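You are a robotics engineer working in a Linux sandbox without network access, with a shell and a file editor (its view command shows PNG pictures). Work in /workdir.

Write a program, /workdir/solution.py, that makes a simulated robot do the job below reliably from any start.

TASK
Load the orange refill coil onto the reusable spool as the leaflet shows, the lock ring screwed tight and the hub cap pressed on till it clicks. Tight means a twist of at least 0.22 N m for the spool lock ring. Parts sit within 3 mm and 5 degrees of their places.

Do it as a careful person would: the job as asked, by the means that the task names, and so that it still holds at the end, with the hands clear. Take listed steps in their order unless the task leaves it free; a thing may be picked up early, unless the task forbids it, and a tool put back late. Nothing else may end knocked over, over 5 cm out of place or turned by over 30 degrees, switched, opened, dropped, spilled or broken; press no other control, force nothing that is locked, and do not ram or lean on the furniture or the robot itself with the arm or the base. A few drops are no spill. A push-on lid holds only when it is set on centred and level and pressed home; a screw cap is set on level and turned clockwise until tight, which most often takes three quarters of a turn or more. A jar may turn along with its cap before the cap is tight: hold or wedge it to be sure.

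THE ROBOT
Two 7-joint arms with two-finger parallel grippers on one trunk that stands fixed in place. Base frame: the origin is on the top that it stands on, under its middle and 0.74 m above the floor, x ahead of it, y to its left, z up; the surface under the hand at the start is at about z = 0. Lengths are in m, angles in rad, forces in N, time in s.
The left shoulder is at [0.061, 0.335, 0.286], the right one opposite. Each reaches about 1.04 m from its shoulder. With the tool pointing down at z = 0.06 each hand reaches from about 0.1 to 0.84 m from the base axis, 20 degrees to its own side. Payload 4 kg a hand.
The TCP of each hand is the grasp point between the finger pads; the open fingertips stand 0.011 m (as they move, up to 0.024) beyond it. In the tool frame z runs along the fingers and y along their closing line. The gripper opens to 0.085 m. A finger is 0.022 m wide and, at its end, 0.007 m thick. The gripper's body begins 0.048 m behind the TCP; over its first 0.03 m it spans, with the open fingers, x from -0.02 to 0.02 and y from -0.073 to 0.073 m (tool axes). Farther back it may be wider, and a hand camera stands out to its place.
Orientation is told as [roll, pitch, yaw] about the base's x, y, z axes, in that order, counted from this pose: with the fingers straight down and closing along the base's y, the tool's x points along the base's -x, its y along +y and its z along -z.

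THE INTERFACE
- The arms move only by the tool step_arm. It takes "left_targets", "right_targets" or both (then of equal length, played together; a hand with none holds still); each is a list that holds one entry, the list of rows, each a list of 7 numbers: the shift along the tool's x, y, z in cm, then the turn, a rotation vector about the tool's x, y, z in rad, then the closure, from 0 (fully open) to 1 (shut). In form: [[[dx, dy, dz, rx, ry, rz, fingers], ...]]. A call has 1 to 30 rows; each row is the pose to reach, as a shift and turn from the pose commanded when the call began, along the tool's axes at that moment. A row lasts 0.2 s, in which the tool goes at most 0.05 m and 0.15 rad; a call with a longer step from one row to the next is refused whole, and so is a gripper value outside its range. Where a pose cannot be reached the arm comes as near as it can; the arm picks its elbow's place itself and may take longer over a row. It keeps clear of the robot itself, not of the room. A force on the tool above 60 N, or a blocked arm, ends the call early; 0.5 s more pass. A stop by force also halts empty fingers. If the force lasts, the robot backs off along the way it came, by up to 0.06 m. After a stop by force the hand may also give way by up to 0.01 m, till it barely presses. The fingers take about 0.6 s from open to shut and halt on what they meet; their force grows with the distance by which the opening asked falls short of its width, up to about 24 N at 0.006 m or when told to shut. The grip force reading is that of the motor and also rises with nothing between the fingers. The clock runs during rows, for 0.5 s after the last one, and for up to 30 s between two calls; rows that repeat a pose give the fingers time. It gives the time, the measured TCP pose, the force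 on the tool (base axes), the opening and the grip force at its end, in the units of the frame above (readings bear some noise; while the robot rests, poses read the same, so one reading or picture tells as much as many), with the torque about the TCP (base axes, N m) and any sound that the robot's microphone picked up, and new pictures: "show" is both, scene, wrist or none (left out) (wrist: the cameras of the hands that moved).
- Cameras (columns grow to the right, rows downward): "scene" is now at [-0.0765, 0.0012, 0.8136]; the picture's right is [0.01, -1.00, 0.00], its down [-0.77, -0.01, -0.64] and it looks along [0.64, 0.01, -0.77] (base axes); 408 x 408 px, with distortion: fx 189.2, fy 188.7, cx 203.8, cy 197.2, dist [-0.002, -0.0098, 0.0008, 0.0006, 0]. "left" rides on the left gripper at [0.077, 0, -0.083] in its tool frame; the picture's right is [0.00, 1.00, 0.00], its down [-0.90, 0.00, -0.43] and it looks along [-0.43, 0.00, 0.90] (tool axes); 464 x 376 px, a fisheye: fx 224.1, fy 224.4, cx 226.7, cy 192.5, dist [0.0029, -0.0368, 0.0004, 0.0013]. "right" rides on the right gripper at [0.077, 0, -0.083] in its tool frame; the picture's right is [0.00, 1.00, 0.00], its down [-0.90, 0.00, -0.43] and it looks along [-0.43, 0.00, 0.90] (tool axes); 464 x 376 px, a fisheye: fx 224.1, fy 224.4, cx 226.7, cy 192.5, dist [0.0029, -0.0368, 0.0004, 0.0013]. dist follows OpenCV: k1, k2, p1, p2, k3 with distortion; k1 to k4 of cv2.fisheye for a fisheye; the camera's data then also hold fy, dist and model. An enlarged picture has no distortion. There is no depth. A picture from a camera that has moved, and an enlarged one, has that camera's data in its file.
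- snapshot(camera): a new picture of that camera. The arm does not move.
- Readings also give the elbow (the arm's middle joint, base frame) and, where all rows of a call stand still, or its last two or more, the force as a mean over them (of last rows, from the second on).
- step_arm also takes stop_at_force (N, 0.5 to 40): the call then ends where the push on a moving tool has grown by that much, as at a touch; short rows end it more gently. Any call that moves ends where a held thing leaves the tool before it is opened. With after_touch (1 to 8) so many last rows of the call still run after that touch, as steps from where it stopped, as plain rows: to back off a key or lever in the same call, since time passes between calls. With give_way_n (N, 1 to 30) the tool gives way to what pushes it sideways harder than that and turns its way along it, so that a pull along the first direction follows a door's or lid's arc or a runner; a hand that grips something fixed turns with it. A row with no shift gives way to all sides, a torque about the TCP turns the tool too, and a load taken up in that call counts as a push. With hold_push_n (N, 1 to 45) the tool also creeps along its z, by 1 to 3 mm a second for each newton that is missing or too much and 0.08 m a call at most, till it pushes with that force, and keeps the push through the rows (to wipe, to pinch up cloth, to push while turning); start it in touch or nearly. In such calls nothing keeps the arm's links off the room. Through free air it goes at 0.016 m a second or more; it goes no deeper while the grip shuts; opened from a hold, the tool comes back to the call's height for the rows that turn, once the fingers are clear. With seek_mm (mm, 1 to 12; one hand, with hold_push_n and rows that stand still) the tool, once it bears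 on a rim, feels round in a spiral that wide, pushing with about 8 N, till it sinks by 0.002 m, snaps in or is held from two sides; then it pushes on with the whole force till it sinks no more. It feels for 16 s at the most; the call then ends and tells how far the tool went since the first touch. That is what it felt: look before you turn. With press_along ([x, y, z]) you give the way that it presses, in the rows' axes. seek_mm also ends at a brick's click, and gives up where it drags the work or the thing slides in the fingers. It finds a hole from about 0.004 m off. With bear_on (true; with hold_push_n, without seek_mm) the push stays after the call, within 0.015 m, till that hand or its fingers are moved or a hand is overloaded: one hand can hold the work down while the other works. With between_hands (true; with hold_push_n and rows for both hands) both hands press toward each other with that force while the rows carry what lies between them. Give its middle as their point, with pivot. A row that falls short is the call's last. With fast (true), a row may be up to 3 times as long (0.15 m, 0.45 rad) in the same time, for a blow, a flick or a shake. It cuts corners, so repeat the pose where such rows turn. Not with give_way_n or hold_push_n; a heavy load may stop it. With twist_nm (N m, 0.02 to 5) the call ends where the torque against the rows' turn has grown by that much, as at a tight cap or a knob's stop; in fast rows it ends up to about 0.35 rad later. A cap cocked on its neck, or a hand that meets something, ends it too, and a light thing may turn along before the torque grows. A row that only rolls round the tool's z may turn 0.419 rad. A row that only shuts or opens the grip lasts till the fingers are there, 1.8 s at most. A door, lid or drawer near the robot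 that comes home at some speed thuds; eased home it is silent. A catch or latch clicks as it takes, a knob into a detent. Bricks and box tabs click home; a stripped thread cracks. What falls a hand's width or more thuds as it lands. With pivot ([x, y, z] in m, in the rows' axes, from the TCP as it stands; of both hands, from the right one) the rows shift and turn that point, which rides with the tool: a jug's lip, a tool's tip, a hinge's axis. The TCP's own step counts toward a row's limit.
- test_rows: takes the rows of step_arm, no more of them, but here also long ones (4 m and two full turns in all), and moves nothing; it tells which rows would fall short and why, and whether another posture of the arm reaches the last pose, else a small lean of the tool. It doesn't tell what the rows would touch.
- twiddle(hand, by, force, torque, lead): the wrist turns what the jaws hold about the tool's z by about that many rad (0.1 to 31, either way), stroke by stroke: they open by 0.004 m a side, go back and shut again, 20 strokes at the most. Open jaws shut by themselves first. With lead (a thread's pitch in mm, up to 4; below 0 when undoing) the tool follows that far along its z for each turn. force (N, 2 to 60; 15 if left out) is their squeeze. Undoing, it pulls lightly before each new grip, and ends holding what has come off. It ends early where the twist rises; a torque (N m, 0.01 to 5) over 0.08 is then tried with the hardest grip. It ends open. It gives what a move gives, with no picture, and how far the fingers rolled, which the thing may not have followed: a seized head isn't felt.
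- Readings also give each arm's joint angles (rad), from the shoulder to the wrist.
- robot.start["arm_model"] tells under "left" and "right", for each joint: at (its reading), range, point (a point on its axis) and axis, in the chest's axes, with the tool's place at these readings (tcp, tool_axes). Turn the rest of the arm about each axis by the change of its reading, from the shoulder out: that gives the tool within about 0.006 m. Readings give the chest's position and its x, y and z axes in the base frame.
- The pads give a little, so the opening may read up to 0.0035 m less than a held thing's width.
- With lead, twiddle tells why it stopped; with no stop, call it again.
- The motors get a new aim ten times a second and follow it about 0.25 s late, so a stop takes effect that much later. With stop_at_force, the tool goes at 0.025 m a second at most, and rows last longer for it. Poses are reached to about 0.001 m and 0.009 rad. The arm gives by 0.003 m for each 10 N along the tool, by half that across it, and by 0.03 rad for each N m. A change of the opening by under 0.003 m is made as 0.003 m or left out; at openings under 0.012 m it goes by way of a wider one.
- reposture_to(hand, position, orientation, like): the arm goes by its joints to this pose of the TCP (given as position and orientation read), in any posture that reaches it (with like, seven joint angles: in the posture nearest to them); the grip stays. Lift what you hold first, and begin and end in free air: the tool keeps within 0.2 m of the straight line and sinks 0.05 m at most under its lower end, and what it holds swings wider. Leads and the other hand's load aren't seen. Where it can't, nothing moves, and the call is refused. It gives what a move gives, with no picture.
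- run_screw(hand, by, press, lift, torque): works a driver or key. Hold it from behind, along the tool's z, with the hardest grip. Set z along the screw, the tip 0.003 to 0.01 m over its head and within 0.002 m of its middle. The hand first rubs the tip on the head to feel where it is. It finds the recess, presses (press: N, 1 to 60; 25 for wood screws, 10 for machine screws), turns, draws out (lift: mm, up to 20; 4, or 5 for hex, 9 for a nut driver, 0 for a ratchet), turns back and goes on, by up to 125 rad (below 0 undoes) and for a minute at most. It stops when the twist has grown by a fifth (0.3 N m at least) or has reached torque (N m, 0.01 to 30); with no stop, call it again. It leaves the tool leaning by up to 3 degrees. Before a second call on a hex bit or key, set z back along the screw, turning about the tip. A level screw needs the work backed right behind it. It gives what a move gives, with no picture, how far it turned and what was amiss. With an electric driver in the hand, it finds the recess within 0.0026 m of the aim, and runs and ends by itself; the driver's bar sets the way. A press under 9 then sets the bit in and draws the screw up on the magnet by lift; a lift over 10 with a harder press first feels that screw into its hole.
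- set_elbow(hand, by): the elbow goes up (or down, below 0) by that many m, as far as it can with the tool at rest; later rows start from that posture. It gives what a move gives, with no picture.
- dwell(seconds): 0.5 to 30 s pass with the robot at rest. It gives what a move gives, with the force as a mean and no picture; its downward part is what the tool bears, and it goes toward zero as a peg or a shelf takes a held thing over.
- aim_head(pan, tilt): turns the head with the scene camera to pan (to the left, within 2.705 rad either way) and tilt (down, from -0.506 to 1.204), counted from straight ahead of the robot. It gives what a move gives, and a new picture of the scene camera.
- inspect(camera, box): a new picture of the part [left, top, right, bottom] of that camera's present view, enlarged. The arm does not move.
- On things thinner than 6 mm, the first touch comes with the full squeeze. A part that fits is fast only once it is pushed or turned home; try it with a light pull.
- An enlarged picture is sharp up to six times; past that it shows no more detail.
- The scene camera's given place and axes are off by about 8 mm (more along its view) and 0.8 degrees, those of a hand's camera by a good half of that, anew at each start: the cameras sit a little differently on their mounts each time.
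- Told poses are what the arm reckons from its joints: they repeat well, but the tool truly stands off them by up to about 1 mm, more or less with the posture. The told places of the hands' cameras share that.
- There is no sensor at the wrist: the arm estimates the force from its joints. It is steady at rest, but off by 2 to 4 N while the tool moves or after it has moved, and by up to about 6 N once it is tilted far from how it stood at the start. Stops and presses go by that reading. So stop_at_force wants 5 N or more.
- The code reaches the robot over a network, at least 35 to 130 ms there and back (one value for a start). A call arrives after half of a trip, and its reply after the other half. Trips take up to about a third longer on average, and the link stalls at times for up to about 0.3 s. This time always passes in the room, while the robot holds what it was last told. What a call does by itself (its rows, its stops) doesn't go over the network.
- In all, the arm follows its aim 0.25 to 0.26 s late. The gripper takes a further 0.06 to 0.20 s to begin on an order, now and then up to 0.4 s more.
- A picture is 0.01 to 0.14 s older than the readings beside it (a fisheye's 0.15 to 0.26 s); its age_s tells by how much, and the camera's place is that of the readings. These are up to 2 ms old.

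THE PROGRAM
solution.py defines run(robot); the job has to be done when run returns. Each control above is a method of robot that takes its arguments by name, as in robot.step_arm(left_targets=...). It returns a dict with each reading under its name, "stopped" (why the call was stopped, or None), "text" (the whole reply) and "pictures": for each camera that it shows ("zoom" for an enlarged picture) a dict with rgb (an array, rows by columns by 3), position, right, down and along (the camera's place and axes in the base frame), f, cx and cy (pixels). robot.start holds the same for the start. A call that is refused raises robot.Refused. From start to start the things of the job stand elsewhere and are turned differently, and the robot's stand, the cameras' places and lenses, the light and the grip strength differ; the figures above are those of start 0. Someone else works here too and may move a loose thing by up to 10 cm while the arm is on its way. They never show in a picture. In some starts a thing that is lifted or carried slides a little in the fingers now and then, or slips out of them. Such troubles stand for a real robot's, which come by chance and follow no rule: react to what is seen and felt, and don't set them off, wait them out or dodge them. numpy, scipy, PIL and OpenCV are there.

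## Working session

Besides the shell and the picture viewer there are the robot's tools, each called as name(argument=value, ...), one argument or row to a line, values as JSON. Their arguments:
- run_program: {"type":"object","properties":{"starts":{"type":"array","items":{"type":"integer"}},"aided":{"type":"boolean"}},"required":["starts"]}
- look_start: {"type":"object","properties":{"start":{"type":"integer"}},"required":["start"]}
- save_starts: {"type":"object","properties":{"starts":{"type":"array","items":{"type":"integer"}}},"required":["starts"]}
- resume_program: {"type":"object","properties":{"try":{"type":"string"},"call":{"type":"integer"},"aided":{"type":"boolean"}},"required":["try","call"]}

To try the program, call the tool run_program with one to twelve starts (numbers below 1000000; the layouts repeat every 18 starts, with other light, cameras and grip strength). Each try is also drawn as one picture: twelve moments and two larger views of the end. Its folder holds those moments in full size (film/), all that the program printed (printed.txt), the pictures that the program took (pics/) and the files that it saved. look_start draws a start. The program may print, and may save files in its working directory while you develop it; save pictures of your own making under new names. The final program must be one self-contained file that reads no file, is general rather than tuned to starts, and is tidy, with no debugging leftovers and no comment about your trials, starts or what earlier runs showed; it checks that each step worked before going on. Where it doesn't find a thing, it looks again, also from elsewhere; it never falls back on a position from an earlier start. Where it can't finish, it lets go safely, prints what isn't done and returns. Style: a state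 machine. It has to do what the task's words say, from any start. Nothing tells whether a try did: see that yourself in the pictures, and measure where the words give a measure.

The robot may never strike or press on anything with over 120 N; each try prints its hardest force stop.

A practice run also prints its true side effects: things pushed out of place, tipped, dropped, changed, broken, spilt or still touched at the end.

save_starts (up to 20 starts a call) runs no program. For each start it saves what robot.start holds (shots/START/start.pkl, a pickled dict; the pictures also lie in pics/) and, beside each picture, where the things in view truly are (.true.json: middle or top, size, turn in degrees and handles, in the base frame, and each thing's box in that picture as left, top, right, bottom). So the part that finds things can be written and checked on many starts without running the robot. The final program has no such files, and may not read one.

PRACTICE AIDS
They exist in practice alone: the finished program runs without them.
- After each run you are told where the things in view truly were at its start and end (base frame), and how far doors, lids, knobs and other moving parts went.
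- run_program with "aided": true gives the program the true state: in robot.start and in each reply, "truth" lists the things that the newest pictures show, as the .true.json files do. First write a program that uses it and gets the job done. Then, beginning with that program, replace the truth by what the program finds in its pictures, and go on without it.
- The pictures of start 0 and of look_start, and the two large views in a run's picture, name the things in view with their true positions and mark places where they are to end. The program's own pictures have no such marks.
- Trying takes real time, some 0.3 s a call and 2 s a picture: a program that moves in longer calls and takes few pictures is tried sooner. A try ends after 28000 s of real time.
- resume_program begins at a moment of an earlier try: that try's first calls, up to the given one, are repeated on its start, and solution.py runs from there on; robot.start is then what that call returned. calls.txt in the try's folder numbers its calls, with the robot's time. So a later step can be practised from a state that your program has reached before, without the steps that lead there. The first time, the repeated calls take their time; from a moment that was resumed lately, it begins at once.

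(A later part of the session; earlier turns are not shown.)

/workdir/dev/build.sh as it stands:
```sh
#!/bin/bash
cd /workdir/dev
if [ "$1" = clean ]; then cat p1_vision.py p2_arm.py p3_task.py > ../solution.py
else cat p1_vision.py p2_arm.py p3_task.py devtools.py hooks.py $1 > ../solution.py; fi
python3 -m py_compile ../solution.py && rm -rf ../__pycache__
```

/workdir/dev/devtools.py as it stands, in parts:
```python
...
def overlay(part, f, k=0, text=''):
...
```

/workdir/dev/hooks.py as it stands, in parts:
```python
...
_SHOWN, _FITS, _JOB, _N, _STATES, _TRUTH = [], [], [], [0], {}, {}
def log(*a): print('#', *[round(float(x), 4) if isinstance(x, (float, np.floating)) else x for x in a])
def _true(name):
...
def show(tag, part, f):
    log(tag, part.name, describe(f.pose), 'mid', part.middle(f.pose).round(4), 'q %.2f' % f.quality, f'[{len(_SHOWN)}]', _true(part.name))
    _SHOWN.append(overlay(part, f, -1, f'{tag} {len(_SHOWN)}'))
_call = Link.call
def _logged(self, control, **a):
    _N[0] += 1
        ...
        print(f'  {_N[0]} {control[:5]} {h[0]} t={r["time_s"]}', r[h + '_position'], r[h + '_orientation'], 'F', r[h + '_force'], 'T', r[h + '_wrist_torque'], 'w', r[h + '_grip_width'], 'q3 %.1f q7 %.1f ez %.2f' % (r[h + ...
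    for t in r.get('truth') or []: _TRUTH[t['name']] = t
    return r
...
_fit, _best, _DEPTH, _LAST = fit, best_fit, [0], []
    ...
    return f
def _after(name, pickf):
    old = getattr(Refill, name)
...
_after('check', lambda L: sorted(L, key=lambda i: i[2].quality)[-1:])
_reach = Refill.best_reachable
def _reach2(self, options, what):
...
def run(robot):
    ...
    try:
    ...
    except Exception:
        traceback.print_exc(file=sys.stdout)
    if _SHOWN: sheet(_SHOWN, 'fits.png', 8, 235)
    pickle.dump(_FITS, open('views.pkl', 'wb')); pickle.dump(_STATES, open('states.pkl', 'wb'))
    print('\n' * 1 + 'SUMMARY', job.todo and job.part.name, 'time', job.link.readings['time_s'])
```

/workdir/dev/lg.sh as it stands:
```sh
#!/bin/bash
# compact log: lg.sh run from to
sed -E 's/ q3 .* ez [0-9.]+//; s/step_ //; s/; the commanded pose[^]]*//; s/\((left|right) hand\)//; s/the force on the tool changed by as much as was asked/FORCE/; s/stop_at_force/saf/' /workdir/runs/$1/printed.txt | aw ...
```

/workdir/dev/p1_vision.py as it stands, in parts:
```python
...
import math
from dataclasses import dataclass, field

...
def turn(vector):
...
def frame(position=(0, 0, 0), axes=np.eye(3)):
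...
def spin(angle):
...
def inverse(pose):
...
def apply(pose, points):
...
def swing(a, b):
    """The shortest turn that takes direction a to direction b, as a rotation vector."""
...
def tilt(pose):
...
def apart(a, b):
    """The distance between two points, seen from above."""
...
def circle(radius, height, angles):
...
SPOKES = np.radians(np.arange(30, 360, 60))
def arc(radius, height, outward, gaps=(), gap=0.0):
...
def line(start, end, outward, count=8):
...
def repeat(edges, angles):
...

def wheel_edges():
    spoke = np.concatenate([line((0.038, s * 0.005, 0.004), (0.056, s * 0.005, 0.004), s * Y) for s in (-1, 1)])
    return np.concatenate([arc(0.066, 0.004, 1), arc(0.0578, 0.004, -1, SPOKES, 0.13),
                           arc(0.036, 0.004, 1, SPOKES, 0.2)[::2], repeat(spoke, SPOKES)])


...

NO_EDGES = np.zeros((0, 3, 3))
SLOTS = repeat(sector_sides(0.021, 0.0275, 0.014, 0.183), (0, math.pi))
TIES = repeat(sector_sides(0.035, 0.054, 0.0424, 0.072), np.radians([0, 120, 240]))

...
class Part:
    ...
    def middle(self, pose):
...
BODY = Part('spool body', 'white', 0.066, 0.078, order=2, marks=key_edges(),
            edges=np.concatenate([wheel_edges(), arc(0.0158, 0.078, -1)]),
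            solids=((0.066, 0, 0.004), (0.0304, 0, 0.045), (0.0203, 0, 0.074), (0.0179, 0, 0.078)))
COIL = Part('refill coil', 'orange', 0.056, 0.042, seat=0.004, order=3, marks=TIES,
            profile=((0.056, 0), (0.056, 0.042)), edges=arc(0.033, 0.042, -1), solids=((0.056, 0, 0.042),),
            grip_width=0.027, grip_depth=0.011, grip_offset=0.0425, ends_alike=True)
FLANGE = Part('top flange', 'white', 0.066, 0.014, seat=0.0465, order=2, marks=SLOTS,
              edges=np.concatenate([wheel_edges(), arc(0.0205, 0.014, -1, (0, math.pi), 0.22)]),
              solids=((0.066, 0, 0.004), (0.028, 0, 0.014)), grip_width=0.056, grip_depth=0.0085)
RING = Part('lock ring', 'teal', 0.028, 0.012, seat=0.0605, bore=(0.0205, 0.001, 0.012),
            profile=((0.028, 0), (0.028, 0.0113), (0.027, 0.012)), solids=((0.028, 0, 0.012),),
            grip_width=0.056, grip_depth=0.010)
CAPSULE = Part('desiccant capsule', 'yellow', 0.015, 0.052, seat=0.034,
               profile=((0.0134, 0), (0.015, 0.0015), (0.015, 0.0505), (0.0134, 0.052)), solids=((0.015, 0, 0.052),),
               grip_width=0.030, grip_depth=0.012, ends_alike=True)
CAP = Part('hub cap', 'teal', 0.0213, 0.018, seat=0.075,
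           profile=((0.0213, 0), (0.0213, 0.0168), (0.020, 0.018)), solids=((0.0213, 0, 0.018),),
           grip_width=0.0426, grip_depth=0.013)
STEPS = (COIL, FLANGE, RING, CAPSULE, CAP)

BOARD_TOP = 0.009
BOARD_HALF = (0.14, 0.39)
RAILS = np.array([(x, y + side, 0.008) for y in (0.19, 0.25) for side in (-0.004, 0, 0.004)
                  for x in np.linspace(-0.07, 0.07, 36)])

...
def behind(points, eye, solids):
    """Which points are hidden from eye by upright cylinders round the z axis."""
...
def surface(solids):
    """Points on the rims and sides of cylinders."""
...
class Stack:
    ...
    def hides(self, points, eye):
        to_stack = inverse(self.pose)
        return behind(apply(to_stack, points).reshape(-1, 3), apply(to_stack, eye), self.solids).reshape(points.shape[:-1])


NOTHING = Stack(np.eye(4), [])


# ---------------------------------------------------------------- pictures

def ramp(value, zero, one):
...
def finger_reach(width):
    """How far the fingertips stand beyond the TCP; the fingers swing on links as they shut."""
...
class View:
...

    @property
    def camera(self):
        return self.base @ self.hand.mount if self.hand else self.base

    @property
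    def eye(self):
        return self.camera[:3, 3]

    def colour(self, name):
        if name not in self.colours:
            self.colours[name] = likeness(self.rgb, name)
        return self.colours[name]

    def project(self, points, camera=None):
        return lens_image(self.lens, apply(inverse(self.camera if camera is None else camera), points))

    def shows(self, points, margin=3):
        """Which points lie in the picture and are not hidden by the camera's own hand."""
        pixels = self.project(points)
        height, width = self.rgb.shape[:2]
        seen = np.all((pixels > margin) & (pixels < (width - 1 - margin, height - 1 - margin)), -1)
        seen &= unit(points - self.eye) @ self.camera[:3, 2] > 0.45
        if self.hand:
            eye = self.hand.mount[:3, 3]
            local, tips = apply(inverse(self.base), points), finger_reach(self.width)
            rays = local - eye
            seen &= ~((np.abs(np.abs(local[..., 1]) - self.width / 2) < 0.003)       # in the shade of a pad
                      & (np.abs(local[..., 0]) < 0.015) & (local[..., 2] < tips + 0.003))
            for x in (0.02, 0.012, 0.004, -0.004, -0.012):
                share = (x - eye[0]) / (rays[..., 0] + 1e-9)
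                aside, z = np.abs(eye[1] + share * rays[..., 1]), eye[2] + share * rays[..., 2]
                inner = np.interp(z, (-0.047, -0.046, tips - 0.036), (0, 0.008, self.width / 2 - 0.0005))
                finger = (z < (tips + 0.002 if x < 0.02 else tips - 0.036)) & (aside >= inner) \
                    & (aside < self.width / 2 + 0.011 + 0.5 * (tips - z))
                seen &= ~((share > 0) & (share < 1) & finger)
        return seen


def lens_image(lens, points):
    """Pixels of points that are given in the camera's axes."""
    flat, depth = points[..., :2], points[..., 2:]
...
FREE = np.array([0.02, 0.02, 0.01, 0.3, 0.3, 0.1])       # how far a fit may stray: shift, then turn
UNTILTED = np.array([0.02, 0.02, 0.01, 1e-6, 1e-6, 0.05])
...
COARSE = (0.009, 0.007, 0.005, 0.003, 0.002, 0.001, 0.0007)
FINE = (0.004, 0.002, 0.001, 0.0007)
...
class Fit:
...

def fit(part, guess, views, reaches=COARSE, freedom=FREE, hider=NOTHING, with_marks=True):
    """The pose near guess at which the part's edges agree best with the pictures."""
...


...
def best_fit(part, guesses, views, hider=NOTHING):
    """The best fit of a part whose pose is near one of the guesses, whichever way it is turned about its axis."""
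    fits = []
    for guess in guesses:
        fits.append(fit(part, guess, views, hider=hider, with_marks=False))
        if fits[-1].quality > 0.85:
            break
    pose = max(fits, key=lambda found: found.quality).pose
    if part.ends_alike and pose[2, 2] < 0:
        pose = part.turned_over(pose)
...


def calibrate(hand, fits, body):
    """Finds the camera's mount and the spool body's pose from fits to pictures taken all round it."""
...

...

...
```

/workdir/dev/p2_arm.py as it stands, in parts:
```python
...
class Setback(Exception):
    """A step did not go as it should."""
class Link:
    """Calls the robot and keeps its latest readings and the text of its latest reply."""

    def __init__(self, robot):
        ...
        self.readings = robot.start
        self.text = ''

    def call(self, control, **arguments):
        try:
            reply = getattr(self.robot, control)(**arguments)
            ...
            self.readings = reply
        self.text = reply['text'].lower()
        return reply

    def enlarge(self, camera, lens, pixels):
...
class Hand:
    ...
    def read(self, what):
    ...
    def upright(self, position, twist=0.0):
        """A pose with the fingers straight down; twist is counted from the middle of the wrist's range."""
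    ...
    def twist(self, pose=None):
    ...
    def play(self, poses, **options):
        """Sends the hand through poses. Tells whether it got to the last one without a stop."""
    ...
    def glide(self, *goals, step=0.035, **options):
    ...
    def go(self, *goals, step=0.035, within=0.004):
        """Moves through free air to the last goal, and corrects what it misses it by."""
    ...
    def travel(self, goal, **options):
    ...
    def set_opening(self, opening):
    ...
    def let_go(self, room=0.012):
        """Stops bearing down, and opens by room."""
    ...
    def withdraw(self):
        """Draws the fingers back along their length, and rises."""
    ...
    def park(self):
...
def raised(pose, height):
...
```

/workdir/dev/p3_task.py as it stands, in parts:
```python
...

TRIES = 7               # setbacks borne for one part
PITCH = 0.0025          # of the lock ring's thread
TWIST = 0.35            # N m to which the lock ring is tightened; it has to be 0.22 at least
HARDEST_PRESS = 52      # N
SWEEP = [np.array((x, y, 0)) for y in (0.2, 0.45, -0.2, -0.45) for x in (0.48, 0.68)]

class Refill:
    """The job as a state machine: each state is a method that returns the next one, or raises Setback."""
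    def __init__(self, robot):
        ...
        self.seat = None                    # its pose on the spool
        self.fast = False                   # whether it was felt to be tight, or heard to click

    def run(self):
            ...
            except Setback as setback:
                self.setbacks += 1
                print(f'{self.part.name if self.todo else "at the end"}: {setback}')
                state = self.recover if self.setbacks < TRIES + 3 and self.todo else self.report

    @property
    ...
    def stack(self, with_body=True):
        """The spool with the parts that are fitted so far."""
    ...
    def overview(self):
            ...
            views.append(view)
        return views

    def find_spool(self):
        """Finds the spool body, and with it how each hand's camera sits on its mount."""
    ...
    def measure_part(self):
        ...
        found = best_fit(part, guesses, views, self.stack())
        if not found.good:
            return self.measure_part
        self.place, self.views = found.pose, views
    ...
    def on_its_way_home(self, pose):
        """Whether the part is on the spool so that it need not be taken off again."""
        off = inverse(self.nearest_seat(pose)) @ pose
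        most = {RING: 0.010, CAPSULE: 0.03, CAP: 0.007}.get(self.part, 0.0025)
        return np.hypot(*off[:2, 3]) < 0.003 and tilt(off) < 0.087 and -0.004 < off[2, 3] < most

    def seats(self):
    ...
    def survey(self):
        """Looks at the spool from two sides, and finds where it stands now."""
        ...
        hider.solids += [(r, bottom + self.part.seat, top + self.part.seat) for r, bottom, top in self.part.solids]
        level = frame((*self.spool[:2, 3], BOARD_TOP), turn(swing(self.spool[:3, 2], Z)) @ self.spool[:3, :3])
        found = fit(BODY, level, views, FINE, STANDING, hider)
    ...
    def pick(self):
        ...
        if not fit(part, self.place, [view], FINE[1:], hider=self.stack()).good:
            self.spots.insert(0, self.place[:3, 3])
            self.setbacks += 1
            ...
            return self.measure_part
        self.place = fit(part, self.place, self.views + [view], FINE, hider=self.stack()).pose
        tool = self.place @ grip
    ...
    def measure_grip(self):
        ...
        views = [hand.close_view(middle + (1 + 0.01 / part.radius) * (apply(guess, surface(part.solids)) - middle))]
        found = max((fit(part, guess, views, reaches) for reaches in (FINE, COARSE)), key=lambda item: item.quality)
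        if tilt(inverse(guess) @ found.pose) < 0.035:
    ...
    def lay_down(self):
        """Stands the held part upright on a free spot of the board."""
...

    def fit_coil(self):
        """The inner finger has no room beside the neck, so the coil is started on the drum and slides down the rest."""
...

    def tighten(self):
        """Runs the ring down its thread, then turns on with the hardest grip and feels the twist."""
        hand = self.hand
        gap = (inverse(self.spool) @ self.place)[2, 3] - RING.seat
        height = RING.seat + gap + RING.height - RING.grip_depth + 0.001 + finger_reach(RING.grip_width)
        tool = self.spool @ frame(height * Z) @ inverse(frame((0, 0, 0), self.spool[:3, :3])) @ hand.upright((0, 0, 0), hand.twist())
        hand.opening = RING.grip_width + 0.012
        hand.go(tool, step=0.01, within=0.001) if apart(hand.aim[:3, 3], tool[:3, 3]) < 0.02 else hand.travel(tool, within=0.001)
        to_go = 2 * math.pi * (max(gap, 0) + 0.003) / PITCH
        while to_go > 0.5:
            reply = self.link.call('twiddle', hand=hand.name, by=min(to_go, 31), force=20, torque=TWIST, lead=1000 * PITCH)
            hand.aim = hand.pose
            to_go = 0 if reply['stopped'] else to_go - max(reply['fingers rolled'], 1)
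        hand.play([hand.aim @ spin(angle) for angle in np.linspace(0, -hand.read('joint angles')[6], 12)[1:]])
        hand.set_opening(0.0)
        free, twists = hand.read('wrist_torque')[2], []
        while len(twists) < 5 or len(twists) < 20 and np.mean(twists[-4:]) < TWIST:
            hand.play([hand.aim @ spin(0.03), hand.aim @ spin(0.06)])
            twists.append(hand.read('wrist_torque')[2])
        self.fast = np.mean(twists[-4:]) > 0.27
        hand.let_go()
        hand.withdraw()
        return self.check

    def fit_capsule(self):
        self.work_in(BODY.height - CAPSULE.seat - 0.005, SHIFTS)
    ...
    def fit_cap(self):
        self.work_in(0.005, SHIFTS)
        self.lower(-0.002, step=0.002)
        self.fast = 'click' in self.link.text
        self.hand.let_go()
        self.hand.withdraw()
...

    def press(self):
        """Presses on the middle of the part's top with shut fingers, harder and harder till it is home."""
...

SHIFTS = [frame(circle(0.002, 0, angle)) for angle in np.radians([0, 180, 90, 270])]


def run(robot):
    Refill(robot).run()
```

```bash
cd /workdir/dev; python3 - <<'E'
s=open('p1_vision.py').read()
def rep(a,b,cnt=1):
    global s
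    assert s.count(a)>=1,a
    s=s.replace(a,b)
rep("bore=(0.0205, 0.001, 0.012),","bore=(0.0205, 0.0014, 0.012),")
rep("profile=((0.028, 0), (0.028, 0.0113), (0.027, 0.012))","profile=((0.028, 0), (0.028, 0.0109), (0.0269, 0.012))")
rep("profile=((0.0134, 0), (0.015, 0.0015), (0.015, 0.0505), (0.0134, 0.052))","profile=((0.0136, 0), (0.0149, 0.0013), (0.0149, 0.0507), (0.0136, 0.052))")
rep("profile=((0.0213, 0), (0.0213, 0.0168), (0.020, 0.018))","profile=((0.0213, 0), (0.0213, 0.016), (0.0193, 0.018))")
rep("seat=0.075,","seat=0.074,")
rep("seat=0.0605,","seat=0.061,")
rep("from dataclasses import dataclass, field","from contextlib import suppress\nfrom dataclasses import dataclass, field, replace")
rep("""def wheel_edges():
    spoke = np.concatenate([line((0.038, s * 0.005, 0.004), (0.056, s * 0.005, 0.004), s * Y) for s in (-1, 1)])
    return np.concatenate([arc(0.066, 0.004, 1), arc(0.0578, 0.004, -1, SPOKES, 0.13),
                           arc(0.036, 0.004, 1, SPOKES, 0.2)[::2], repeat(spoke, SPOKES)])
""","""def wheel_edges(face=0.004):
    spoke = np.concatenate([line((0.038, s * 0.005, face), (0.056, s * 0.005, face), s * Y) for s in (-1, 1)])
    return np.concatenate([arc(0.066, face, 1), arc(0.0578, face, -1, SPOKES, 0.13),
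                           arc(0.036, face, 1, SPOKES, 0.2)[::2], repeat(spoke, SPOKES)])
""")
rep("""NO_EDGES = np.zeros((0, 3, 3))
""","""NO_EDGES = np.zeros((0, 3, 3))
HUB_MOUTH = arc(0.0158, 0.078, -1)
""")
rep("edges=np.concatenate([wheel_edges(), arc(0.0158, 0.078, -1)]),","edges=np.concatenate([wheel_edges(), HUB_MOUTH]),")
rep("""STEPS = (COIL, FLANGE, RING, CAPSULE, CAP)
""","""STEPS = (COIL, FLANGE, RING, CAPSULE, CAP)

# What is to be seen of the spool under the coil, and under the flange.
UNDER_COIL = replace(BODY, edges=np.concatenate([arc(0.066, 0.004, 1), HUB_MOUTH]), marks=NO_EDGES)
UNDER_FLANGE = replace(UNDER_COIL, edges=np.concatenate([wheel_edges(FLANGE.seat + 0.004), HUB_MOUTH]))
""")
rep("""        return behind(apply(to_stack, points).reshape(-1, 3), apply(to_stack, eye), self.solids).reshape(points.shape[:-1])
""","""        return behind(apply(to_stack, points).reshape(-1, 3), apply(to_stack, eye), self.solids).reshape(points.shape[:-1])

    def overlaps(self, part, pose):
        \"\"\"Whether much of a part's outside would lie within the cylinders, which cannot be.\"\"\"
        x, y, z = apply(inverse(self.pose) @ pose, surface(part.solids)).T
        within = [(np.hypot(x, y) < radius - 0.002) & (bottom < z) & (z < top - 0.002) for radius, bottom, top in self.solids]
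        return np.mean(np.any(within, axis=0)) > 0.25
""")
rep("""    fits = []
    for guess in guesses:
        fits.append(fit(part, guess, views, hider=hider, with_marks=False))
        if fits[-1].quality > 0.85:
            break
    pose = max(fits, key=lambda found: found.quality).pose
""","""    best = Fit(guesses[0], 0, [])
    for guess in guesses:
        found = fit(part, guess, views, hider=hider, with_marks=False)
        if found.quality > best.quality and not hider.overlaps(part, found.pose):
            best = found
        if best.quality > 0.85:
            break
    if not best.good:
        return best
    pose = best.pose
""")
rep("""def calibrate(hand, fits, body):""","""def steady_fit(part, guess, views, hider=NOTHING):
    \"\"\"A fit that keeps the lean of the guess, unless the pictures speak clearly against it.\"\"\"
    kept = better(fit(part, guess, views, reaches, UNTILTED, hider) for reaches in (FINE[1:], FINE))
    free = better(fit(part, guess, views, reaches, FREE, hider) for reaches in (FINE, COARSE))
    return free if free.quality > kept.quality + 0.15 else kept


def calibrate(hand, fits, body):""")
rep("""def fit(part, guess, views, reaches=COARSE""","""def better(fits):
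    return max(fits, key=lambda found: found.quality)


def fit(part, guess, views, reaches=COARSE""")
open('p1_vision.py','w').write(s)

s=open('p2_arm.py').read()
rep('''"""Calls the robot and keeps its latest readings and the text of its latest reply."""''','''"""Calls the robot and keeps its latest readings, the text of its latest reply and what it has heard."""''')
rep("""        self.text = ''

""","""        self.text = ''
        self.heard = ''

""")
rep("""        self.text = reply['text'].lower()
""","""        self.text = reply['text'].lower()
        self.heard += ''.join(line for line in self.text.splitlines() if line.startswith('heard'))
""")
open('p2_arm.py','w').write(s)

s=open('p3_task.py').read()
rep("""TRIES = 7               # setbacks borne for one part
PITCH = 0.0025          # of the lock ring's thread
TWIST = 0.35            # N m to which the lock ring is tightened; it has to be 0.22 at least
""","""TRIES = 12              # setbacks borne for one part
PITCH = 0.0025          # of the lock ring's thread
TIGHT = 0.22            # N m
TWIST = 0.35            # N m to which the lock ring is run down, to be sure of that
""")
rep("""SWEEP = [""","""SHIFTS = [frame(circle(0.002, 0, angle)) for angle in np.radians([0, 180, 90, 270])]
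SWEEP = [""")
rep("""SHIFTS = [frame(circle(0.002, 0, angle)) for angle in np.radians([0, 180, 90, 270])]


def run""","""def run""")
rep("""        self.fast = False                   # whether it was felt to be tight, or heard to click
""","""        self.tight = False                  # whether the lock ring was felt to be so
""")
rep("""                self.setbacks += 1
                print(f'{self.part.name if self.todo else "at the end"}: {setback}')
                state = self.recover if self.setbacks < TRIES + 3 and self.todo else self.report
""","""                self.setbacks += 1
                print(f'{self.part.name}: {setback}')
                state = self.recover if self.setbacks < TRIES else self.finish
""")
rep("""        most = {RING: 0.010, CAPSULE: 0.03, CAP: 0.007}.get(self.part, 0.0025)
        return np.hypot(*off[:2, 3]) < 0.003 and tilt(off) < 0.087 and -0.004 < off[2, 3] < most
""","""        most = {RING: 0.010, CAPSULE: 0.03, CAP: 0.006}.get(self.part, 0.0025)
        keyed = self.part is not FLANGE or off[0, 0] > math.cos(0.087)
        return apart(self.part.middle(off), 0 * Z) < 0.003 and tilt(off) < 0.087 and -0.004 < off[2, 3] < most and keyed
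""")
a=s.index("        level = frame((*self.spool[:2, 3], BOARD_TOP)"); b=s.index("        return views\n\n    # ------------------------------------------------------------ keeping clear")
s=s[:a]+"""        found = steady_fit(UNDER_COIL if FLANGE in self.todo else UNDER_FLANGE, self.spool, views, hider)
        if found.good:
            level = frame((*found.pose[:2, 3], BOARD_TOP), turn(swing(found.pose[:3, 2], Z)) @ found.pose[:3, :3])
            self.spool = level if tilt(found.pose) < 0.03 else found.pose
"""+s[b:]
a=s.index("            self.spots.insert(0, self.place[:3, 3])"); b=s.index("        self.place = fit(part, self.place, self.views + [view]")
s=s[:a]+"            raise Setback('it is no longer where it was seen')\n"+s[b:]
a=s.index("        found = max((fit(part, guess, views, reaches) for"); b=s.index("        if not found.good:\n            raise Setback('it has shifted")
s=s[:a]+"        found = steady_fit(part, guess, views)\n"+s[b:]
a=s.index("    def tighten(self):"); b=s.index("    def fit_capsule")
s=s[:a]+'''    def tighten(self):
        """Runs the ring down its thread, then turns on with the hardest grip and feels the twist."""
        hand = self.hand
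        gap = max(0, (inverse(self.spool) @ self.place)[2, 3] - RING.seat)
        height = RING.seat + gap + RING.height - RING.grip_depth + 0.001 + finger_reach(RING.grip_width)
        tool = self.over_hub(height)
        hand.opening = RING.grip_width + 0.012
        hand.go(raised(tool, max(0, hand.aim[2, 3] - tool[2, 3])), tool, step=0.02, within=0.001)
        to_go = 2 * math.pi * (gap + 0.003) / PITCH
        while to_go > 0.5:
            reply = self.link.call('twiddle', hand=hand.name, by=min(to_go, 31), force=20, torque=TWIST, lead=1000 * PITCH)
            hand.aim = hand.pose
            to_go = 0 if reply['stopped'] else to_go - max(reply['fingers rolled'], 1)
        hand.play([hand.aim @ spin(angle) for angle in np.linspace(0, -hand.read('joint angles')[6], 20)[1:]])
        hand.set_opening(0.0)
        twists = []
        for _ in range(7):
            hand.play([hand.aim @ spin(0.03), hand.aim @ spin(0.06)])
            twists.append(hand.read('wrist_torque')[2])
        hand.let_go()
        self.tight = np.mean(twists[2:]) - hand.read('wrist_torque')[2] > TIGHT + 0.03
        hand.withdraw()
        return self.check

'''+s[b:]
rep("""    def fit_coil(self):""","""    def over_hub(self, height):
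        \"\"\"The tool's pose on the spool's axis, with the wrist turned as it is now.\"\"\"
        axes = turn(swing(Z, self.spool[:3, 2])) @ self.hand.upright(0 * Z, self.hand.twist())[:3, :3]
        return frame(apply(self.spool, height * Z), axes)

    def fit_coil(self):""")
rep("""        self.work_in(0.005, SHIFTS)
        self.lower(-0.002, step=0.002)
        self.fast = 'click' in self.link.text
""","""        self.work_in(0.006, SHIFTS)
        self.lower(-0.001, step=0.002)
""")
a=s.index("    def press(self):"); b=s.index("def run(robot)")
s=s[:a]+'''    @property
    def clicked(self):
        return 'snap' in self.link.heard or 'click' in self.link.heard

    def press(self):
        """Presses on the middle of the part's top with shut fingers, harder and harder till it is home."""
        part, hand = self.part, self.hand
        home = self.over_hub(part.seat + part.height + finger_reach(0))
        above = raised(home, 0.035 if part is CAPSULE else 0.012)
        hand.opening = 0.0
        hand.travel(above, within=0.001)
        resting = hand.read('force')[2]
        for depth in np.arange(0.004, -0.04, -0.004):
            moved = hand.glide(raised(home, depth), step=0.002)
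            push, gap = hand.read('force')[2] - resting, hand.pose[2, 3] - home[2, 3]
            if not moved or push > HARDEST_PRESS - 6 or push > 10 and gap < 0.002 and (self.clicked or part is CAPSULE):
                break
        hand.go(above, step=0.01)
        return self.check

    def check(self):
        """Looks whether the part sits at its place, and chooses what is to be done next."""
        part = self.part
        views = self.survey()
        seat = self.seats()[0]
        if part.order:
            found = best_fit(part, [seat, raised(seat, 0.012)], views, self.stack())
        else:
            heights = {RING: (0, 0.007), CAPSULE: (0, 0.008, 0.016, 0.024), CAP: (0, 0.003)}[part]
            fits = [steady_fit(part, raised(seat, height), views, self.stack()) for height in heights]
            found = better([item for item in fits if self.on_its_way_home(item.pose)] or fits)
        self.place = found.pose
        if not found.good or not self.on_its_way_home(found.pose):
            state = self.find_part
        elif (inverse(seat) @ found.pose)[2, 3] > 0.0025 or not {RING: self.tight, CAP: self.clicked}.get(part, True):
            state = self.tighten if part is RING else self.press
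        else:
            self.todo.pop(0)
            self.setbacks, self.link.heard = 0, ''
            return self.find_part if self.todo else self.finish
        self.setbacks += 1
        return state if self.setbacks < TRIES else self.finish

    # ------------------------------------------------------------ setbacks and the end

    def free_hand(self):
        """Puts down what the hand holds, and draws it away."""
        hand = self.hand
        if hand.held_width:
            hand.withdraw()
            self.lay_down()
        else:
            hand.set_opening(hand.width + 0.008)
            hand.withdraw()

    def recover(self):
        """Frees the hand, and goes on from what the spool looks like now."""
        self.free_hand()
        return self.find_spool if self.spool is None else self.check

    def finish(self):
        if self.todo:
            with suppress(Setback):
                self.free_hand()
        for hand in (self.hand, self.left, self.right):
            with suppress(Setback):
                hand.park()
        print('not done: ' + ', '.join(part.name for part in self.todo) if self.todo else 'the spool is loaded')


'''+s[b:]
open('p3_task.py','w').write(s)

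s=open('hooks.py').read()
rep("""    _SHOWN.append(overlay(part, f, -1, f'{tag} {len(_SHOWN)}'))""","""    if f.matches: _SHOWN.append(overlay(part, f, -1, f'{tag} {len(_SHOWN)}'))""")
a=s.index("def _after(name"); b=s.index("_reach = Refill.best_reachable")
s=s[:a]+'''_steady = steady_fit
def steady_fit(part, *a, **k):
    _DEPTH[0] += 1
    try: f = _steady(part, *a, **k)
    finally: _DEPTH[0] -= 1
    who = sys._getframe(1).f_code.co_name
    if who in ('check', '<listcomp>'): _LAST.append((who, part, f))
    else: show(who, part, f)
    return f
def _after(name, pickf):
    old = getattr(Refill, name)
    def new(self, *a, **k):
        _LAST.clear()
        try: return old(self, *a, **k)
        finally:
            for item in pickf(self, list(_LAST)): show(name, item[1], item[2])
            _LAST.clear()
    new.__name__ = name
    setattr(Refill, name, new)
_after('pick', lambda j, L: L[:1])
_after('check', lambda j, L: [i for i in L if i[2].pose is j.place])
'''+s[b:]
rep("""    print('\\n' * 1 + 'SUMMARY',""","""    print(('.' * 150 + '\\n') * 0 + 'SUMMARY',""")
open('hooks.py','w').write(s)
E
./build.sh; grep -n "self.fast\|self.seat" p3_task.py
```

```text
30:        self.seat = None                    # its pose on the spool
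213:        return max(self.seats(), key=lambda seat: seat[:3, 0] @ pose[:3, 0])
359:        return self.seat @ frame(height * Z) @ inverse(self.grip)
365:        self.seat = min(self.seats(), key=lambda seat: abs(hand.twist(seat @ inverse(self.grip)) - wanted))
402:        return (inverse(self.seat) @ self.hand.pose @ self.grip)[2, 3]
406:        seat = self.seat
408:            self.seat = seat @ nudge
447:        hand.play([self.seat @ frame((0.004 - PITCH * angle / (2 * math.pi)) * Z) @ spin(-angle) @ inverse(self.grip)
515:        seat = self.seats()[0]
```

```bash
cd /workdir/dev; python3 - <<'E'
s=open('hooks.py').read()
s=s.replace("def log(*a)","""import builtins
_LOG = open('log.txt', 'w') if __name__ != 'offline' else None
def print(*a, **k):
    line = ' '.join(map(str, a)); _LOG.write(line + '\\n'); _LOG.flush()
    if not line.startswith((' ', '#', '==')): builtins.print(f'[{_N[0]}]', line)
def log(*a)""",1)
s=s.replace("traceback.print_exc(file=sys.stdout)","print('CRASH', traceback.format_exc())")
s=s.replace("""    print(('.' * 150 + '\\n') * 0 + 'SUMMARY',""","""    print('SUMMARY',""")
s=s.replace("""    for t in r.get('truth') or []""","""    if 'heard' in r['text']: print('heard', r['text'].split('heard')[1].split('\\n')[0])
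    for t in r.get('truth') or []""")
open('hooks.py','w').write(s)
E
sed -i 's#/printed.txt#/log.txt#' lg.sh; ./build.sh
```

```text
(no output)
```

run_program(
  starts=[2,3,4,5,7,8,9,10,11,12,14,15],
  aided=true,
)

```text
start 2: the program ran to its end; ended at 342 s after 189 calls; force stops 0; side effects: none; picture: runs/013_start2/film.png
truly, at the start (base frame, m): filament refill coil middle [0.656, -0.282, 0.029], turned 121.0 degrees; spool top flange middle [0.577, 0.155, 0.024], turned -98.0 degrees; desiccant capsule middle [0.59, -0.456, 0.035], turned 45.0 degrees; spool lock ring middle [0.618, 0.315, 0.015], turned 142.0 degrees; spool hub cap middle [0.459, -0.456, 0.018], turned 63.0 degrees; spool refill leaflet middle [0.245, -0.07, 0.133], turned 90.0 degrees; reusable spool body middle [0.51, -0.07, 0.048], turned 90.0 degrees; spool refill board middle [0.51, -0.07, 0.009], turned 90.0 degrees
truly, at the end (base frame, m): filament refill coil middle [0.51, -0.07, 0.034], turned 93.0 degrees; spool top flange middle [0.511, -0.07, 0.063], turned -91.0 degrees; spool lock ring middle [0.51, -0.07, 0.076], turned 136.0 degrees; spool hub cap middle [0.51, -0.07, 0.092], turned 61.0 degrees
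[183] heard : snap
[189] the spool is loaded
[189] SUMMARY [] time 342.4

start 3: the program ran to its end; ended at 361 s after 205 calls; force stops 0; side effects: none; picture: runs/013_start3/film.png
truly, at the start (base frame, m): filament refill coil middle [0.58, -0.233, 0.03], turned 100.0 degrees; spool top flange middle [0.644, 0.183, 0.017], turned -76.0 degrees; desiccant capsule middle [0.423, -0.444, 0.035], turned 2.0 degrees; spool lock ring middle [0.63, 0.056, 0.015], turned 49.0 degrees; spool hub cap middle [0.486, -0.421, 0.018], turned -55.0 degrees; reusable spool body middle [0.51, -0.07, 0.048], turned 90.0 degrees; spool refill leaflet middle [0.208, -0.005, 0.133], turned 90.0 degrees; spool refill board middle [0.51, -0.07, 0.009], turned 90.0 degrees
truly, at the end (base frame, m): filament refill coil middle [0.51, -0.07, 0.034], turned 88.0 degrees; spool top flange middle [0.51, -0.07, 0.063], turned -91.0 degrees; desiccant capsule middle [0.51, -0.069, 0.068], turned 1.0 degrees; spool lock ring middle [0.51, -0.069, 0.076], turned 39.0 degrees; spool hub cap middle [0.51, -0.069, 0.092], turned -55.0 degrees
[199] heard : snap
[205] the spool is loaded
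[205] SUMMARY [] time 360.9

start 4: the program ran to its end; ended at 365 s after 210 calls; force stops 0; side effects: none; picture: runs/013_start4/film.png
truly, at the start (base frame, m): filament refill coil middle [0.644, -0.227, 0.03], turned -56.0 degrees; spool top flange middle [0.66, 0.225, 0.015], turned 20.0 degrees; desiccant capsule middle [0.57, -0.335, 0.035], turned 90.0 degrees; spool lock ring middle [0.612, 0.358, 0.015], turned -77.0 degrees; spool hub cap middle [0.501, -0.283, 0.018], turned 164.0 degrees; reusable spool body middle [0.51, -0.02, 0.048], turned 90.0 degrees; spool refill leaflet middle [0.209, 0.022, 0.133], turned 91.0 degrees; spool refill board middle [0.51, -0.02, 0.009], turned 90.0 degrees
truly, at the end (base frame, m): filament refill coil middle [0.51, -0.019, 0.034], turned -31.0 degrees; spool top flange middle [0.51, -0.02, 0.063], turned 88.0 degrees; spool lock ring middle [0.51, -0.019, 0.076], turned -89.0 degrees; spool hub cap middle [0.51, -0.019, 0.092], turned 165.0 degrees
[65] top flange: it slipped out of the fingers
[204] heard : snap
[210] the spool is loaded
[210] SUMMARY [] time 364.6

start 5: the program ran to its end; ended at 343 s after 203 calls; force stops 0; side effects: none; picture: runs/013_start5/film.png
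truly, at the start (base frame, m): filament refill coil middle [0.639, -0.179, 0.03], turned -170.0 degrees; spool top flange middle [0.565, 0.386, 0.016], turned -52.0 degrees; desiccant capsule middle [0.56, -0.34, 0.035], turned 109.0 degrees; spool lock ring middle [0.633, 0.269, 0.015], turned -55.0 degrees; spool hub cap middle [0.429, -0.372, 0.015], turned -73.0 degrees; reusable spool body middle [0.51, 0.03, 0.048], turned 90.0 degrees; spool refill leaflet middle [0.245, 0.03, 0.133], turned 90.0 degrees; spool refill board middle [0.51, 0.03, 0.009], turned 90.0 degrees
truly, at the end (base frame, m): filament refill coil middle [0.51, 0.029, 0.034], turned -154.0 degrees; spool top flange middle [0.51, 0.029, 0.063], turned -90.0 degrees; spool lock ring middle [0.51, 0.029, 0.076], turned -65.0 degrees; spool hub cap middle [0.51, 0.029, 0.092], turned -86.0 degrees
[91] lock ring: it is no longer where it was seen
[197] heard : snap
[203] the spool is loaded
[203] SUMMARY [] time 343.4

start 7: the program ran to its end; ended at 348 s after 208 calls; force stops 0; side effects: none; picture: runs/013_start7/film.png
truly, at the start (base frame, m): filament refill coil middle [0.641, -0.263, 0.03], turned 35.0 degrees; spool top flange middle [0.546, 0.304, 0.016], turned 50.0 degrees; desiccant capsule middle [0.52, -0.443, 0.035], turned -132.0 degrees; spool lock ring middle [0.639, 0.322, 0.012], turned 161.0 degrees; spool hub cap middle [0.414, -0.457, 0.018], turned 42.0 degrees; reusable spool body middle [0.51, -0.07, 0.048], turned 90.0 degrees; spool refill board middle [0.51, -0.07, 0.009], turned 90.0 degrees; spool refill leaflet middle [0.203, -0.027, 0.133], turned 88.0 degrees
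truly, at the end (base frame, m): filament refill coil middle [0.51, -0.07, 0.034], turned 93.0 degrees; spool top flange middle [0.51, -0.07, 0.063], turned 89.0 degrees; spool lock ring middle [0.51, -0.07, 0.076], turned 153.0 degrees; spool hub cap middle [0.51, -0.07, 0.092], turned 38.0 degrees
[92] lock ring: it is no longer where it was seen
[202] heard : snap
[208] the spool is loaded
[208] SUMMARY [] time 348.0

start 8: the program ran to its end; ended at 48 s after 41 calls; force stops 0; side effects: none; picture: runs/013_start8/film.png
truly, at the start (base frame, m): filament refill coil middle [0.59, -0.274, 0.03], turned -45.0 degrees; spool top flange middle [0.557, 0.14, 0.024], turned -76.0 degrees; desiccant capsule middle [0.567, -0.444, 0.035], turned -135.0 degrees; spool lock ring middle [0.582, 0.291, 0.015], turned -28.0 degrees; spool hub cap middle [0.485, -0.414, 0.018], turned -53.0 degrees; reusable spool body middle [0.51, -0.07, 0.048], turned 90.0 degrees; spool refill leaflet middle [0.245, -0.07, 0.133], turned 90.0 degrees; spool refill board middle [0.51, -0.07, 0.009], turned 90.0 degrees
truly, at the end (base frame, m): filament refill coil middle [0.59, -0.274, 0.03], turned -45.0 degrees; spool top flange middle [0.557, 0.14, 0.024], turned -76.0 degrees; desiccant capsule middle [0.567, -0.444, 0.035], turned -135.0 degrees; spool lock ring middle [0.582, 0.291, 0.015], turned -28.0 degrees; spool hub cap middle [0.485, -0.414, 0.018], turned -53.0 degrees
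[16] refill coil: the right hand did not get where it was sent
[18] refill coil: the right hand did not get where it was sent
[20] refill coil: the right hand did not get where it was sent
[22] refill coil: the right hand did not get where it was sent
[24] refill coil: the right hand did not get where it was sent
[26] refill coil: the right hand did not get where it was sent
[28] refill coil: the right hand did not get where it was sent
[30] refill coil: the right hand did not get where it was sent
[32] refill coil: the right hand did not get where it was sent
[34] refill coil: the right hand did not get where it was sent
[36] refill coil: the right hand did not get where it was sent
[38] refill coil: the right hand did not get where it was sent
[41] not done: refill coil, top flange, lock ring, desiccant capsule, hub cap
[41] SUMMARY refill coil time 48.2

start 9: the program ran to its end; ended at 324 s after 184 calls; force stops 0; side effects: none; picture: runs/013_start9/film.png
truly, at the start (base frame, m): filament refill coil middle [0.607, -0.176, 0.03], turned 68.0 degrees; spool top flange middle [0.574, 0.219, 0.022], turned 160.0 degrees; desiccant capsule middle [0.471, -0.378, 0.026], turned 69.0 degrees; spool lock ring middle [0.599, 0.355, 0.015], turned -163.0 degrees; spool hub cap middle [0.564, -0.342, 0.018], turned -150.0 degrees; spool refill leaflet middle [0.245, 0.03, 0.133], turned 90.0 degrees; reusable spool body middle [0.51, 0.03, 0.048], turned 90.0 degrees; spool refill board middle [0.51, 0.03, 0.009], turned 90.0 degrees
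truly, at the end (base frame, m): filament refill coil middle [0.51, 0.031, 0.034], turned 88.0 degrees; spool top flange middle [0.51, 0.031, 0.063], turned 88.0 degrees; spool lock ring middle [0.51, 0.031, 0.076], turned -170.0 degrees; spool hub cap middle [0.51, 0.031, 0.092], turned -153.0 degrees
[178] heard : snap
[184] the spool is loaded
[184] SUMMARY [] time 324.0

start 10: the program ran to its end; ended at 357 s after 215 calls; force stops 0; side effects: none; picture: runs/013_start10/film.png
truly, at the start (base frame, m): filament refill coil middle [0.59, -0.135, 0.03], turned 27.0 degrees; spool top flange middle [0.554, 0.404, 0.016], turned -51.0 degrees; desiccant capsule middle [0.507, -0.353, 0.035], turned 157.0 degrees; spool lock ring middle [0.638, 0.164, 0.015], turned 118.0 degrees; spool hub cap middle [0.492, -0.289, 0.018], turned 75.0 degrees; reusable spool body middle [0.51, 0.03, 0.048], turned 90.0 degrees; spool refill board middle [0.51, 0.03, 0.009], turned 90.0 degrees; spool refill leaflet middle [0.2, -0.014, 0.133], turned 87.0 degrees
truly, at the end (base frame, m): filament refill coil middle [0.51, 0.026, 0.034], turned -31.0 degrees; spool top flange middle [0.51, 0.026, 0.063], turned -92.0 degrees; spool lock ring middle [0.51, 0.026, 0.076], turned 105.0 degrees; spool hub cap middle [0.51, 0.026, 0.092], turned 72.0 degrees
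[36] refill coil: it is no longer where it was seen
[209] heard : snap
[215] the spool is loaded
[215] SUMMARY [] time 356.6

start 11: the program ran to its end; ended at 357 s after 205 calls; force stops 0; side effects: none; picture: runs/013_start11/film.png
truly, at the start (base frame, m): filament refill coil middle [0.587, -0.202, 0.03], turned -91.0 degrees; spool top flange middle [0.575, 0.343, 0.02], turned -24.0 degrees; desiccant capsule middle [0.553, -0.351, 0.035], turned 138.0 degrees; spool lock ring middle [0.634, 0.243, 0.015], turned 112.0 degrees; spool hub cap middle [0.471, -0.351, 0.018], turned 100.0 degrees; spool refill leaflet middle [0.197, -0.006, 0.133], turned 87.0 degrees; reusable spool body middle [0.51, 0.03, 0.048], turned 90.0 degrees; spool refill board middle [0.51, 0.03, 0.009], turned 90.0 degrees
truly, at the end (base frame, m): filament refill coil middle [0.51, 0.027, 0.034], turned -150.0 degrees; spool top flange middle [0.51, 0.027, 0.063], turned -90.0 degrees; spool lock ring middle [0.51, 0.027, 0.076], turned 93.0 degrees; spool hub cap middle [0.51, 0.027, 0.092], turned 100.0 degrees
[135] desiccant capsule: it slipped out of the fingers
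[199] heard : snap
[205] the spool is loaded
[205] SUMMARY [] time 357.3

start 12: the program ran to its end; ended at 384 s after 222 calls; force stops 0; side effects: none; picture: runs/013_start12/film.png
truly, at the start (base frame, m): filament refill coil middle [0.535, -0.197, 0.03], turned -13.0 degrees; spool top flange middle [0.576, 0.24, 0.018], turned 117.0 degrees; desiccant capsule middle [0.523, -0.374, 0.035], turned -150.0 degrees; spool lock ring middle [0.519, 0.316, 0.015], turned 90.0 degrees; spool hub cap middle [0.429, -0.35, 0.018], turned -8.0 degrees; reusable spool body middle [0.46, -0.02, 0.048], turned 90.0 degrees; spool refill board middle [0.46, -0.02, 0.009], turned 90.0 degrees; spool refill leaflet middle [0.195, -0.02, 0.133], turned 90.0 degrees
truly, at the end (base frame, m): filament refill coil middle [0.46, -0.02, 0.034], turned -31.0 degrees; spool top flange middle [0.46, -0.02, 0.063], turned 88.0 degrees; desiccant capsule middle [0.461, -0.019, 0.068], turned -154.0 degrees; spool lock ring middle [0.46, -0.02, 0.076], turned 76.0 degrees; spool hub cap middle [0.46, -0.02, 0.092], turned -11.0 degrees
[36] refill coil: it is no longer where it was seen
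[58] refill coil: it slipped out of the fingers
[216] heard : snap
[222] the spool is loaded
[222] SUMMARY [] time 384.3

start 14: the program ran to its end; ended at 391 s after 227 calls; force stops 0; side effects: none; picture: runs/013_start14/film.png
truly, at the start (base frame, m): filament refill coil middle [0.533, -0.175, 0.03], turned 110.0 degrees; spool top flange middle [0.629, 0.277, 0.018], turned 72.0 degrees; desiccant capsule middle [0.54, -0.413, 0.015], turned -5.0 degrees; spool lock ring middle [0.64, 0.419, 0.012], turned 12.0 degrees; spool hub cap middle [0.463, -0.368, 0.016], turned 173.0 degrees; reusable spool body middle [0.51, 0.03, 0.048], turned 90.0 degrees; spool refill board middle [0.51, 0.03, 0.009], turned 90.0 degrees; spool refill leaflet middle [0.201, -0.009, 0.133], turned 92.0 degrees
truly, at the end (base frame, m): filament refill coil middle [0.51, 0.031, 0.034], turned 89.0 degrees; spool top flange middle [0.51, 0.03, 0.063], turned 89.0 degrees; spool lock ring middle [0.51, 0.03, 0.076], turned 56.0 degrees; spool hub cap middle [0.51, 0.03, 0.092], turned 170.0 degrees
[90] lock ring: it is no longer where it was seen
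[221] heard : snap
[227] the spool is loaded
[227] SUMMARY [] time 390.5

start 15: the program ran to its end; ended at 362 s after 207 calls; force stops 0; side effects: none; picture: runs/013_start15/film.png
truly, at the start (base frame, m): filament refill coil middle [0.632, -0.247, 0.03], turned -8.0 degrees; spool top flange middle [0.605, 0.155, 0.021], turned -160.0 degrees; desiccant capsule middle [0.584, -0.357, 0.035], turned 125.0 degrees; spool lock ring middle [0.583, 0.354, 0.015], turned 166.0 degrees; spool hub cap middle [0.506, -0.313, 0.018], turned -143.0 degrees; reusable spool body middle [0.51, -0.02, 0.048], turned 90.0 degrees; spool refill board middle [0.51, -0.02, 0.009], turned 90.0 degrees; spool refill leaflet middle [0.2, -0.06, 0.133], turned 88.0 degrees
truly, at the end (base frame, m): filament refill coil middle [0.51, -0.019, 0.034], turned -30.0 degrees; spool top flange middle [0.51, -0.019, 0.063], turned -91.0 degrees; desiccant capsule middle [0.51, -0.018, 0.068], turned 128.0 degrees; spool lock ring middle [0.51, -0.019, 0.076], turned 131.0 degrees; spool hub cap middle [0.51, -0.019, 0.092], turned -146.0 degrees
[95] lock ring: it slipped out of the fingers
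[201] heard : snap
[207] the spool is loaded
[207] SUMMARY [] time 362.2
```

```bash
cd /workdir; head -24 runs/013_start8/log.txt | cut -c1-520; sed -n 14,18p runs/013_start8/calls.txt | cut -c1-400
```

```text
== find_spool (refill coil) after call 0
  1 step_ r t=2.8 [0.4199, -0.4403, 0.3008] [0.0, -0.002, -1.302] F [2.3, -0.7, 1.3] T [0.04, 0.26, -0.06] w 0.0852 q3 2.1 q7 -3.1 ez 0.52  
  2 step_ l t=5.7 [0.4203, 0.4401, 0.2999] [-0.004, -0.002, 1.302] F [0.5, -1.0, 0.3] T [0.2, 0.14, -0.13] w 0.0852 q3 0.2 q7 2.2 ez 0.70  
  6 step_ l t=11.5 [0.5114, -0.0689, 0.1496] [0.0, 0.0, 0.899] F [-0.2, 0.3, -0.2] T [0.06, -0.11, -0.02] w 0.0852 q3 -0.1 q7 1.5 ez 0.57  
  9 step_ l t=15.0 [0.5052, -0.075, 0.15] [0.002, -0.004, 2.5] F [-1.1, -0.7, -0.9] T [0.16, -0.19, -0.06] w 0.0852 q3 0.3 q7 0.0 ez 0.57  
  11 step_ l t=18.3 [0.5146, -0.0745, 0.1498] [-0.002, 0.0, -2.184] F [0.2, 0.1, -1.4] T [0.06, 0.08, -0.18] w 0.0852 q3 0.6 q7 -1.4 ez 0.55  
  13 step_ l t=20.4 [0.4551, -0.0745, 0.1504] [0.0, 0.002, -2.984] F [1.8, 1.3, -1.4] T [-0.05, 0.37, -0.01] w 0.0852 q3 0.5 q7 -0.7 ez 0.59  
  15 step_ l t=24.2 [0.4202, 0.4404, 0.3003] [0.002, 0.002, -2.983] F [-0.7, 0.8, 0.4] T [0.02, 0.01, 0.01] w 0.0852 q3 0.8 q7 0.3 ez 0.70  
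  16 step_ r t=25.7 [0.4441, -0.3364, 0.2631] [0.0, 0.002, -1.189] F [-0.3, -2.2, 2.4] T [0.23, -0.15, -0.02] w 0.0852 q3 2.2 q7 -3.1 ez 0.43  ['right hand out of reach, approached as far as the arm can: row 4 (row 4: joint 6, 7 at its end (1 is at the shoulder); short by 0.022 m and 0.017 rad)']
refill coil: the right hand did not get where it was sent
== recover (refill coil) after call 16
  17 step_ r t=26.7 [0.4441, -0.3368, 0.2633] [0.002, 0.004, -1.189] F [-0.2, -2.2, 2.4] T [0.23, -0.14, -0.02] w 0.0852 q3 2.2 q7 -3.1 ez 0.43  
  18 step_ r t=27.5 [0.4434, -0.3376, 0.2703] [0.002, 0.004, -1.18] F [0.5, -0.3, 1.8] T [-0.05, -0.01, -0.1] w 0.0852 q3 2.2 q7 -3.1 ez 0.44  ['right hand out of reach, approached as far as the arm can: row 1 (row 1: joint 6, 7 at its end (1 is at the shoulder); short by 0.008 m and 0.0 rad)']
refill coil: the right hand did not get where it was sent
== recover (refill coil) after call 18
  19 step_ r t=28.5 [0.4434, -0.3376, 0.2701] [0.002, 0.004, -1.18] F [0.5, -0.2, 1.8] T [-0.08, -0.01, -0.1] w 0.0852 q3 2.2 q7 -3.1 ez 0.44  
  20 step_ r t=29.2 [0.4421, -0.3384, 0.2773] [0.01, 0.0, -1.18] F [2.0, -0.1, 0.6] T [-0.05, 0.26, -0.08] w 0.0852 q3 2.2 q7 -3.1 ez 0.44  ['right hand out of reach, approached as far as the arm can: row 1 (row 1: joint 6, 7 at its end (1 is at the shoulder); short by 0.008 m and 0.0 rad)']
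refill coil: the right hand did not get where it was sent
== recover (refill coil) after call 20
  21 step_ r t=30.2 [0.4421, -0.3385, 0.2771] [0.008, 0.0, -1.18] F [1.9, -0.1, 0.6] T [-0.06, 0.25, -0.07] w 0.0852 q3 2.2 q7 -3.1 ez 0.44  
  22 step_ r t=31.0 [0.441, -0.3391, 0.2844] [0.009, 0.0, -1.173] F [1.3, 0.5, 1.4] T [-0.1, 0.12, -0.11] w 0.0852 q3 2.2 q7 -3.1 ez 0.45  ['right hand out of reach, approached as far as the arm can: row 1 (row 1: joint 6, 7 at its end (1 is at the shoulder); short by 0.008 m and 0.0 rad)']
refill coil: the right hand did not get where it was sent
== recover (refill coil) after call 22
  23 step_ r t=32.0 [0.441, -0.3391, 0.2844] [0.009, 0.0, -1.173] F [1.3, 0.6, 1.5] T [-0.11, 0.12, -0.1] w 0.0852 q3 2.2 q7 -3.1 ez 0.45  
14 20.5 s inspect
15 24.2 s step_arm
16 25.7 s step_arm
17 26.7 s step_arm
18 27.5 s step_arm
```

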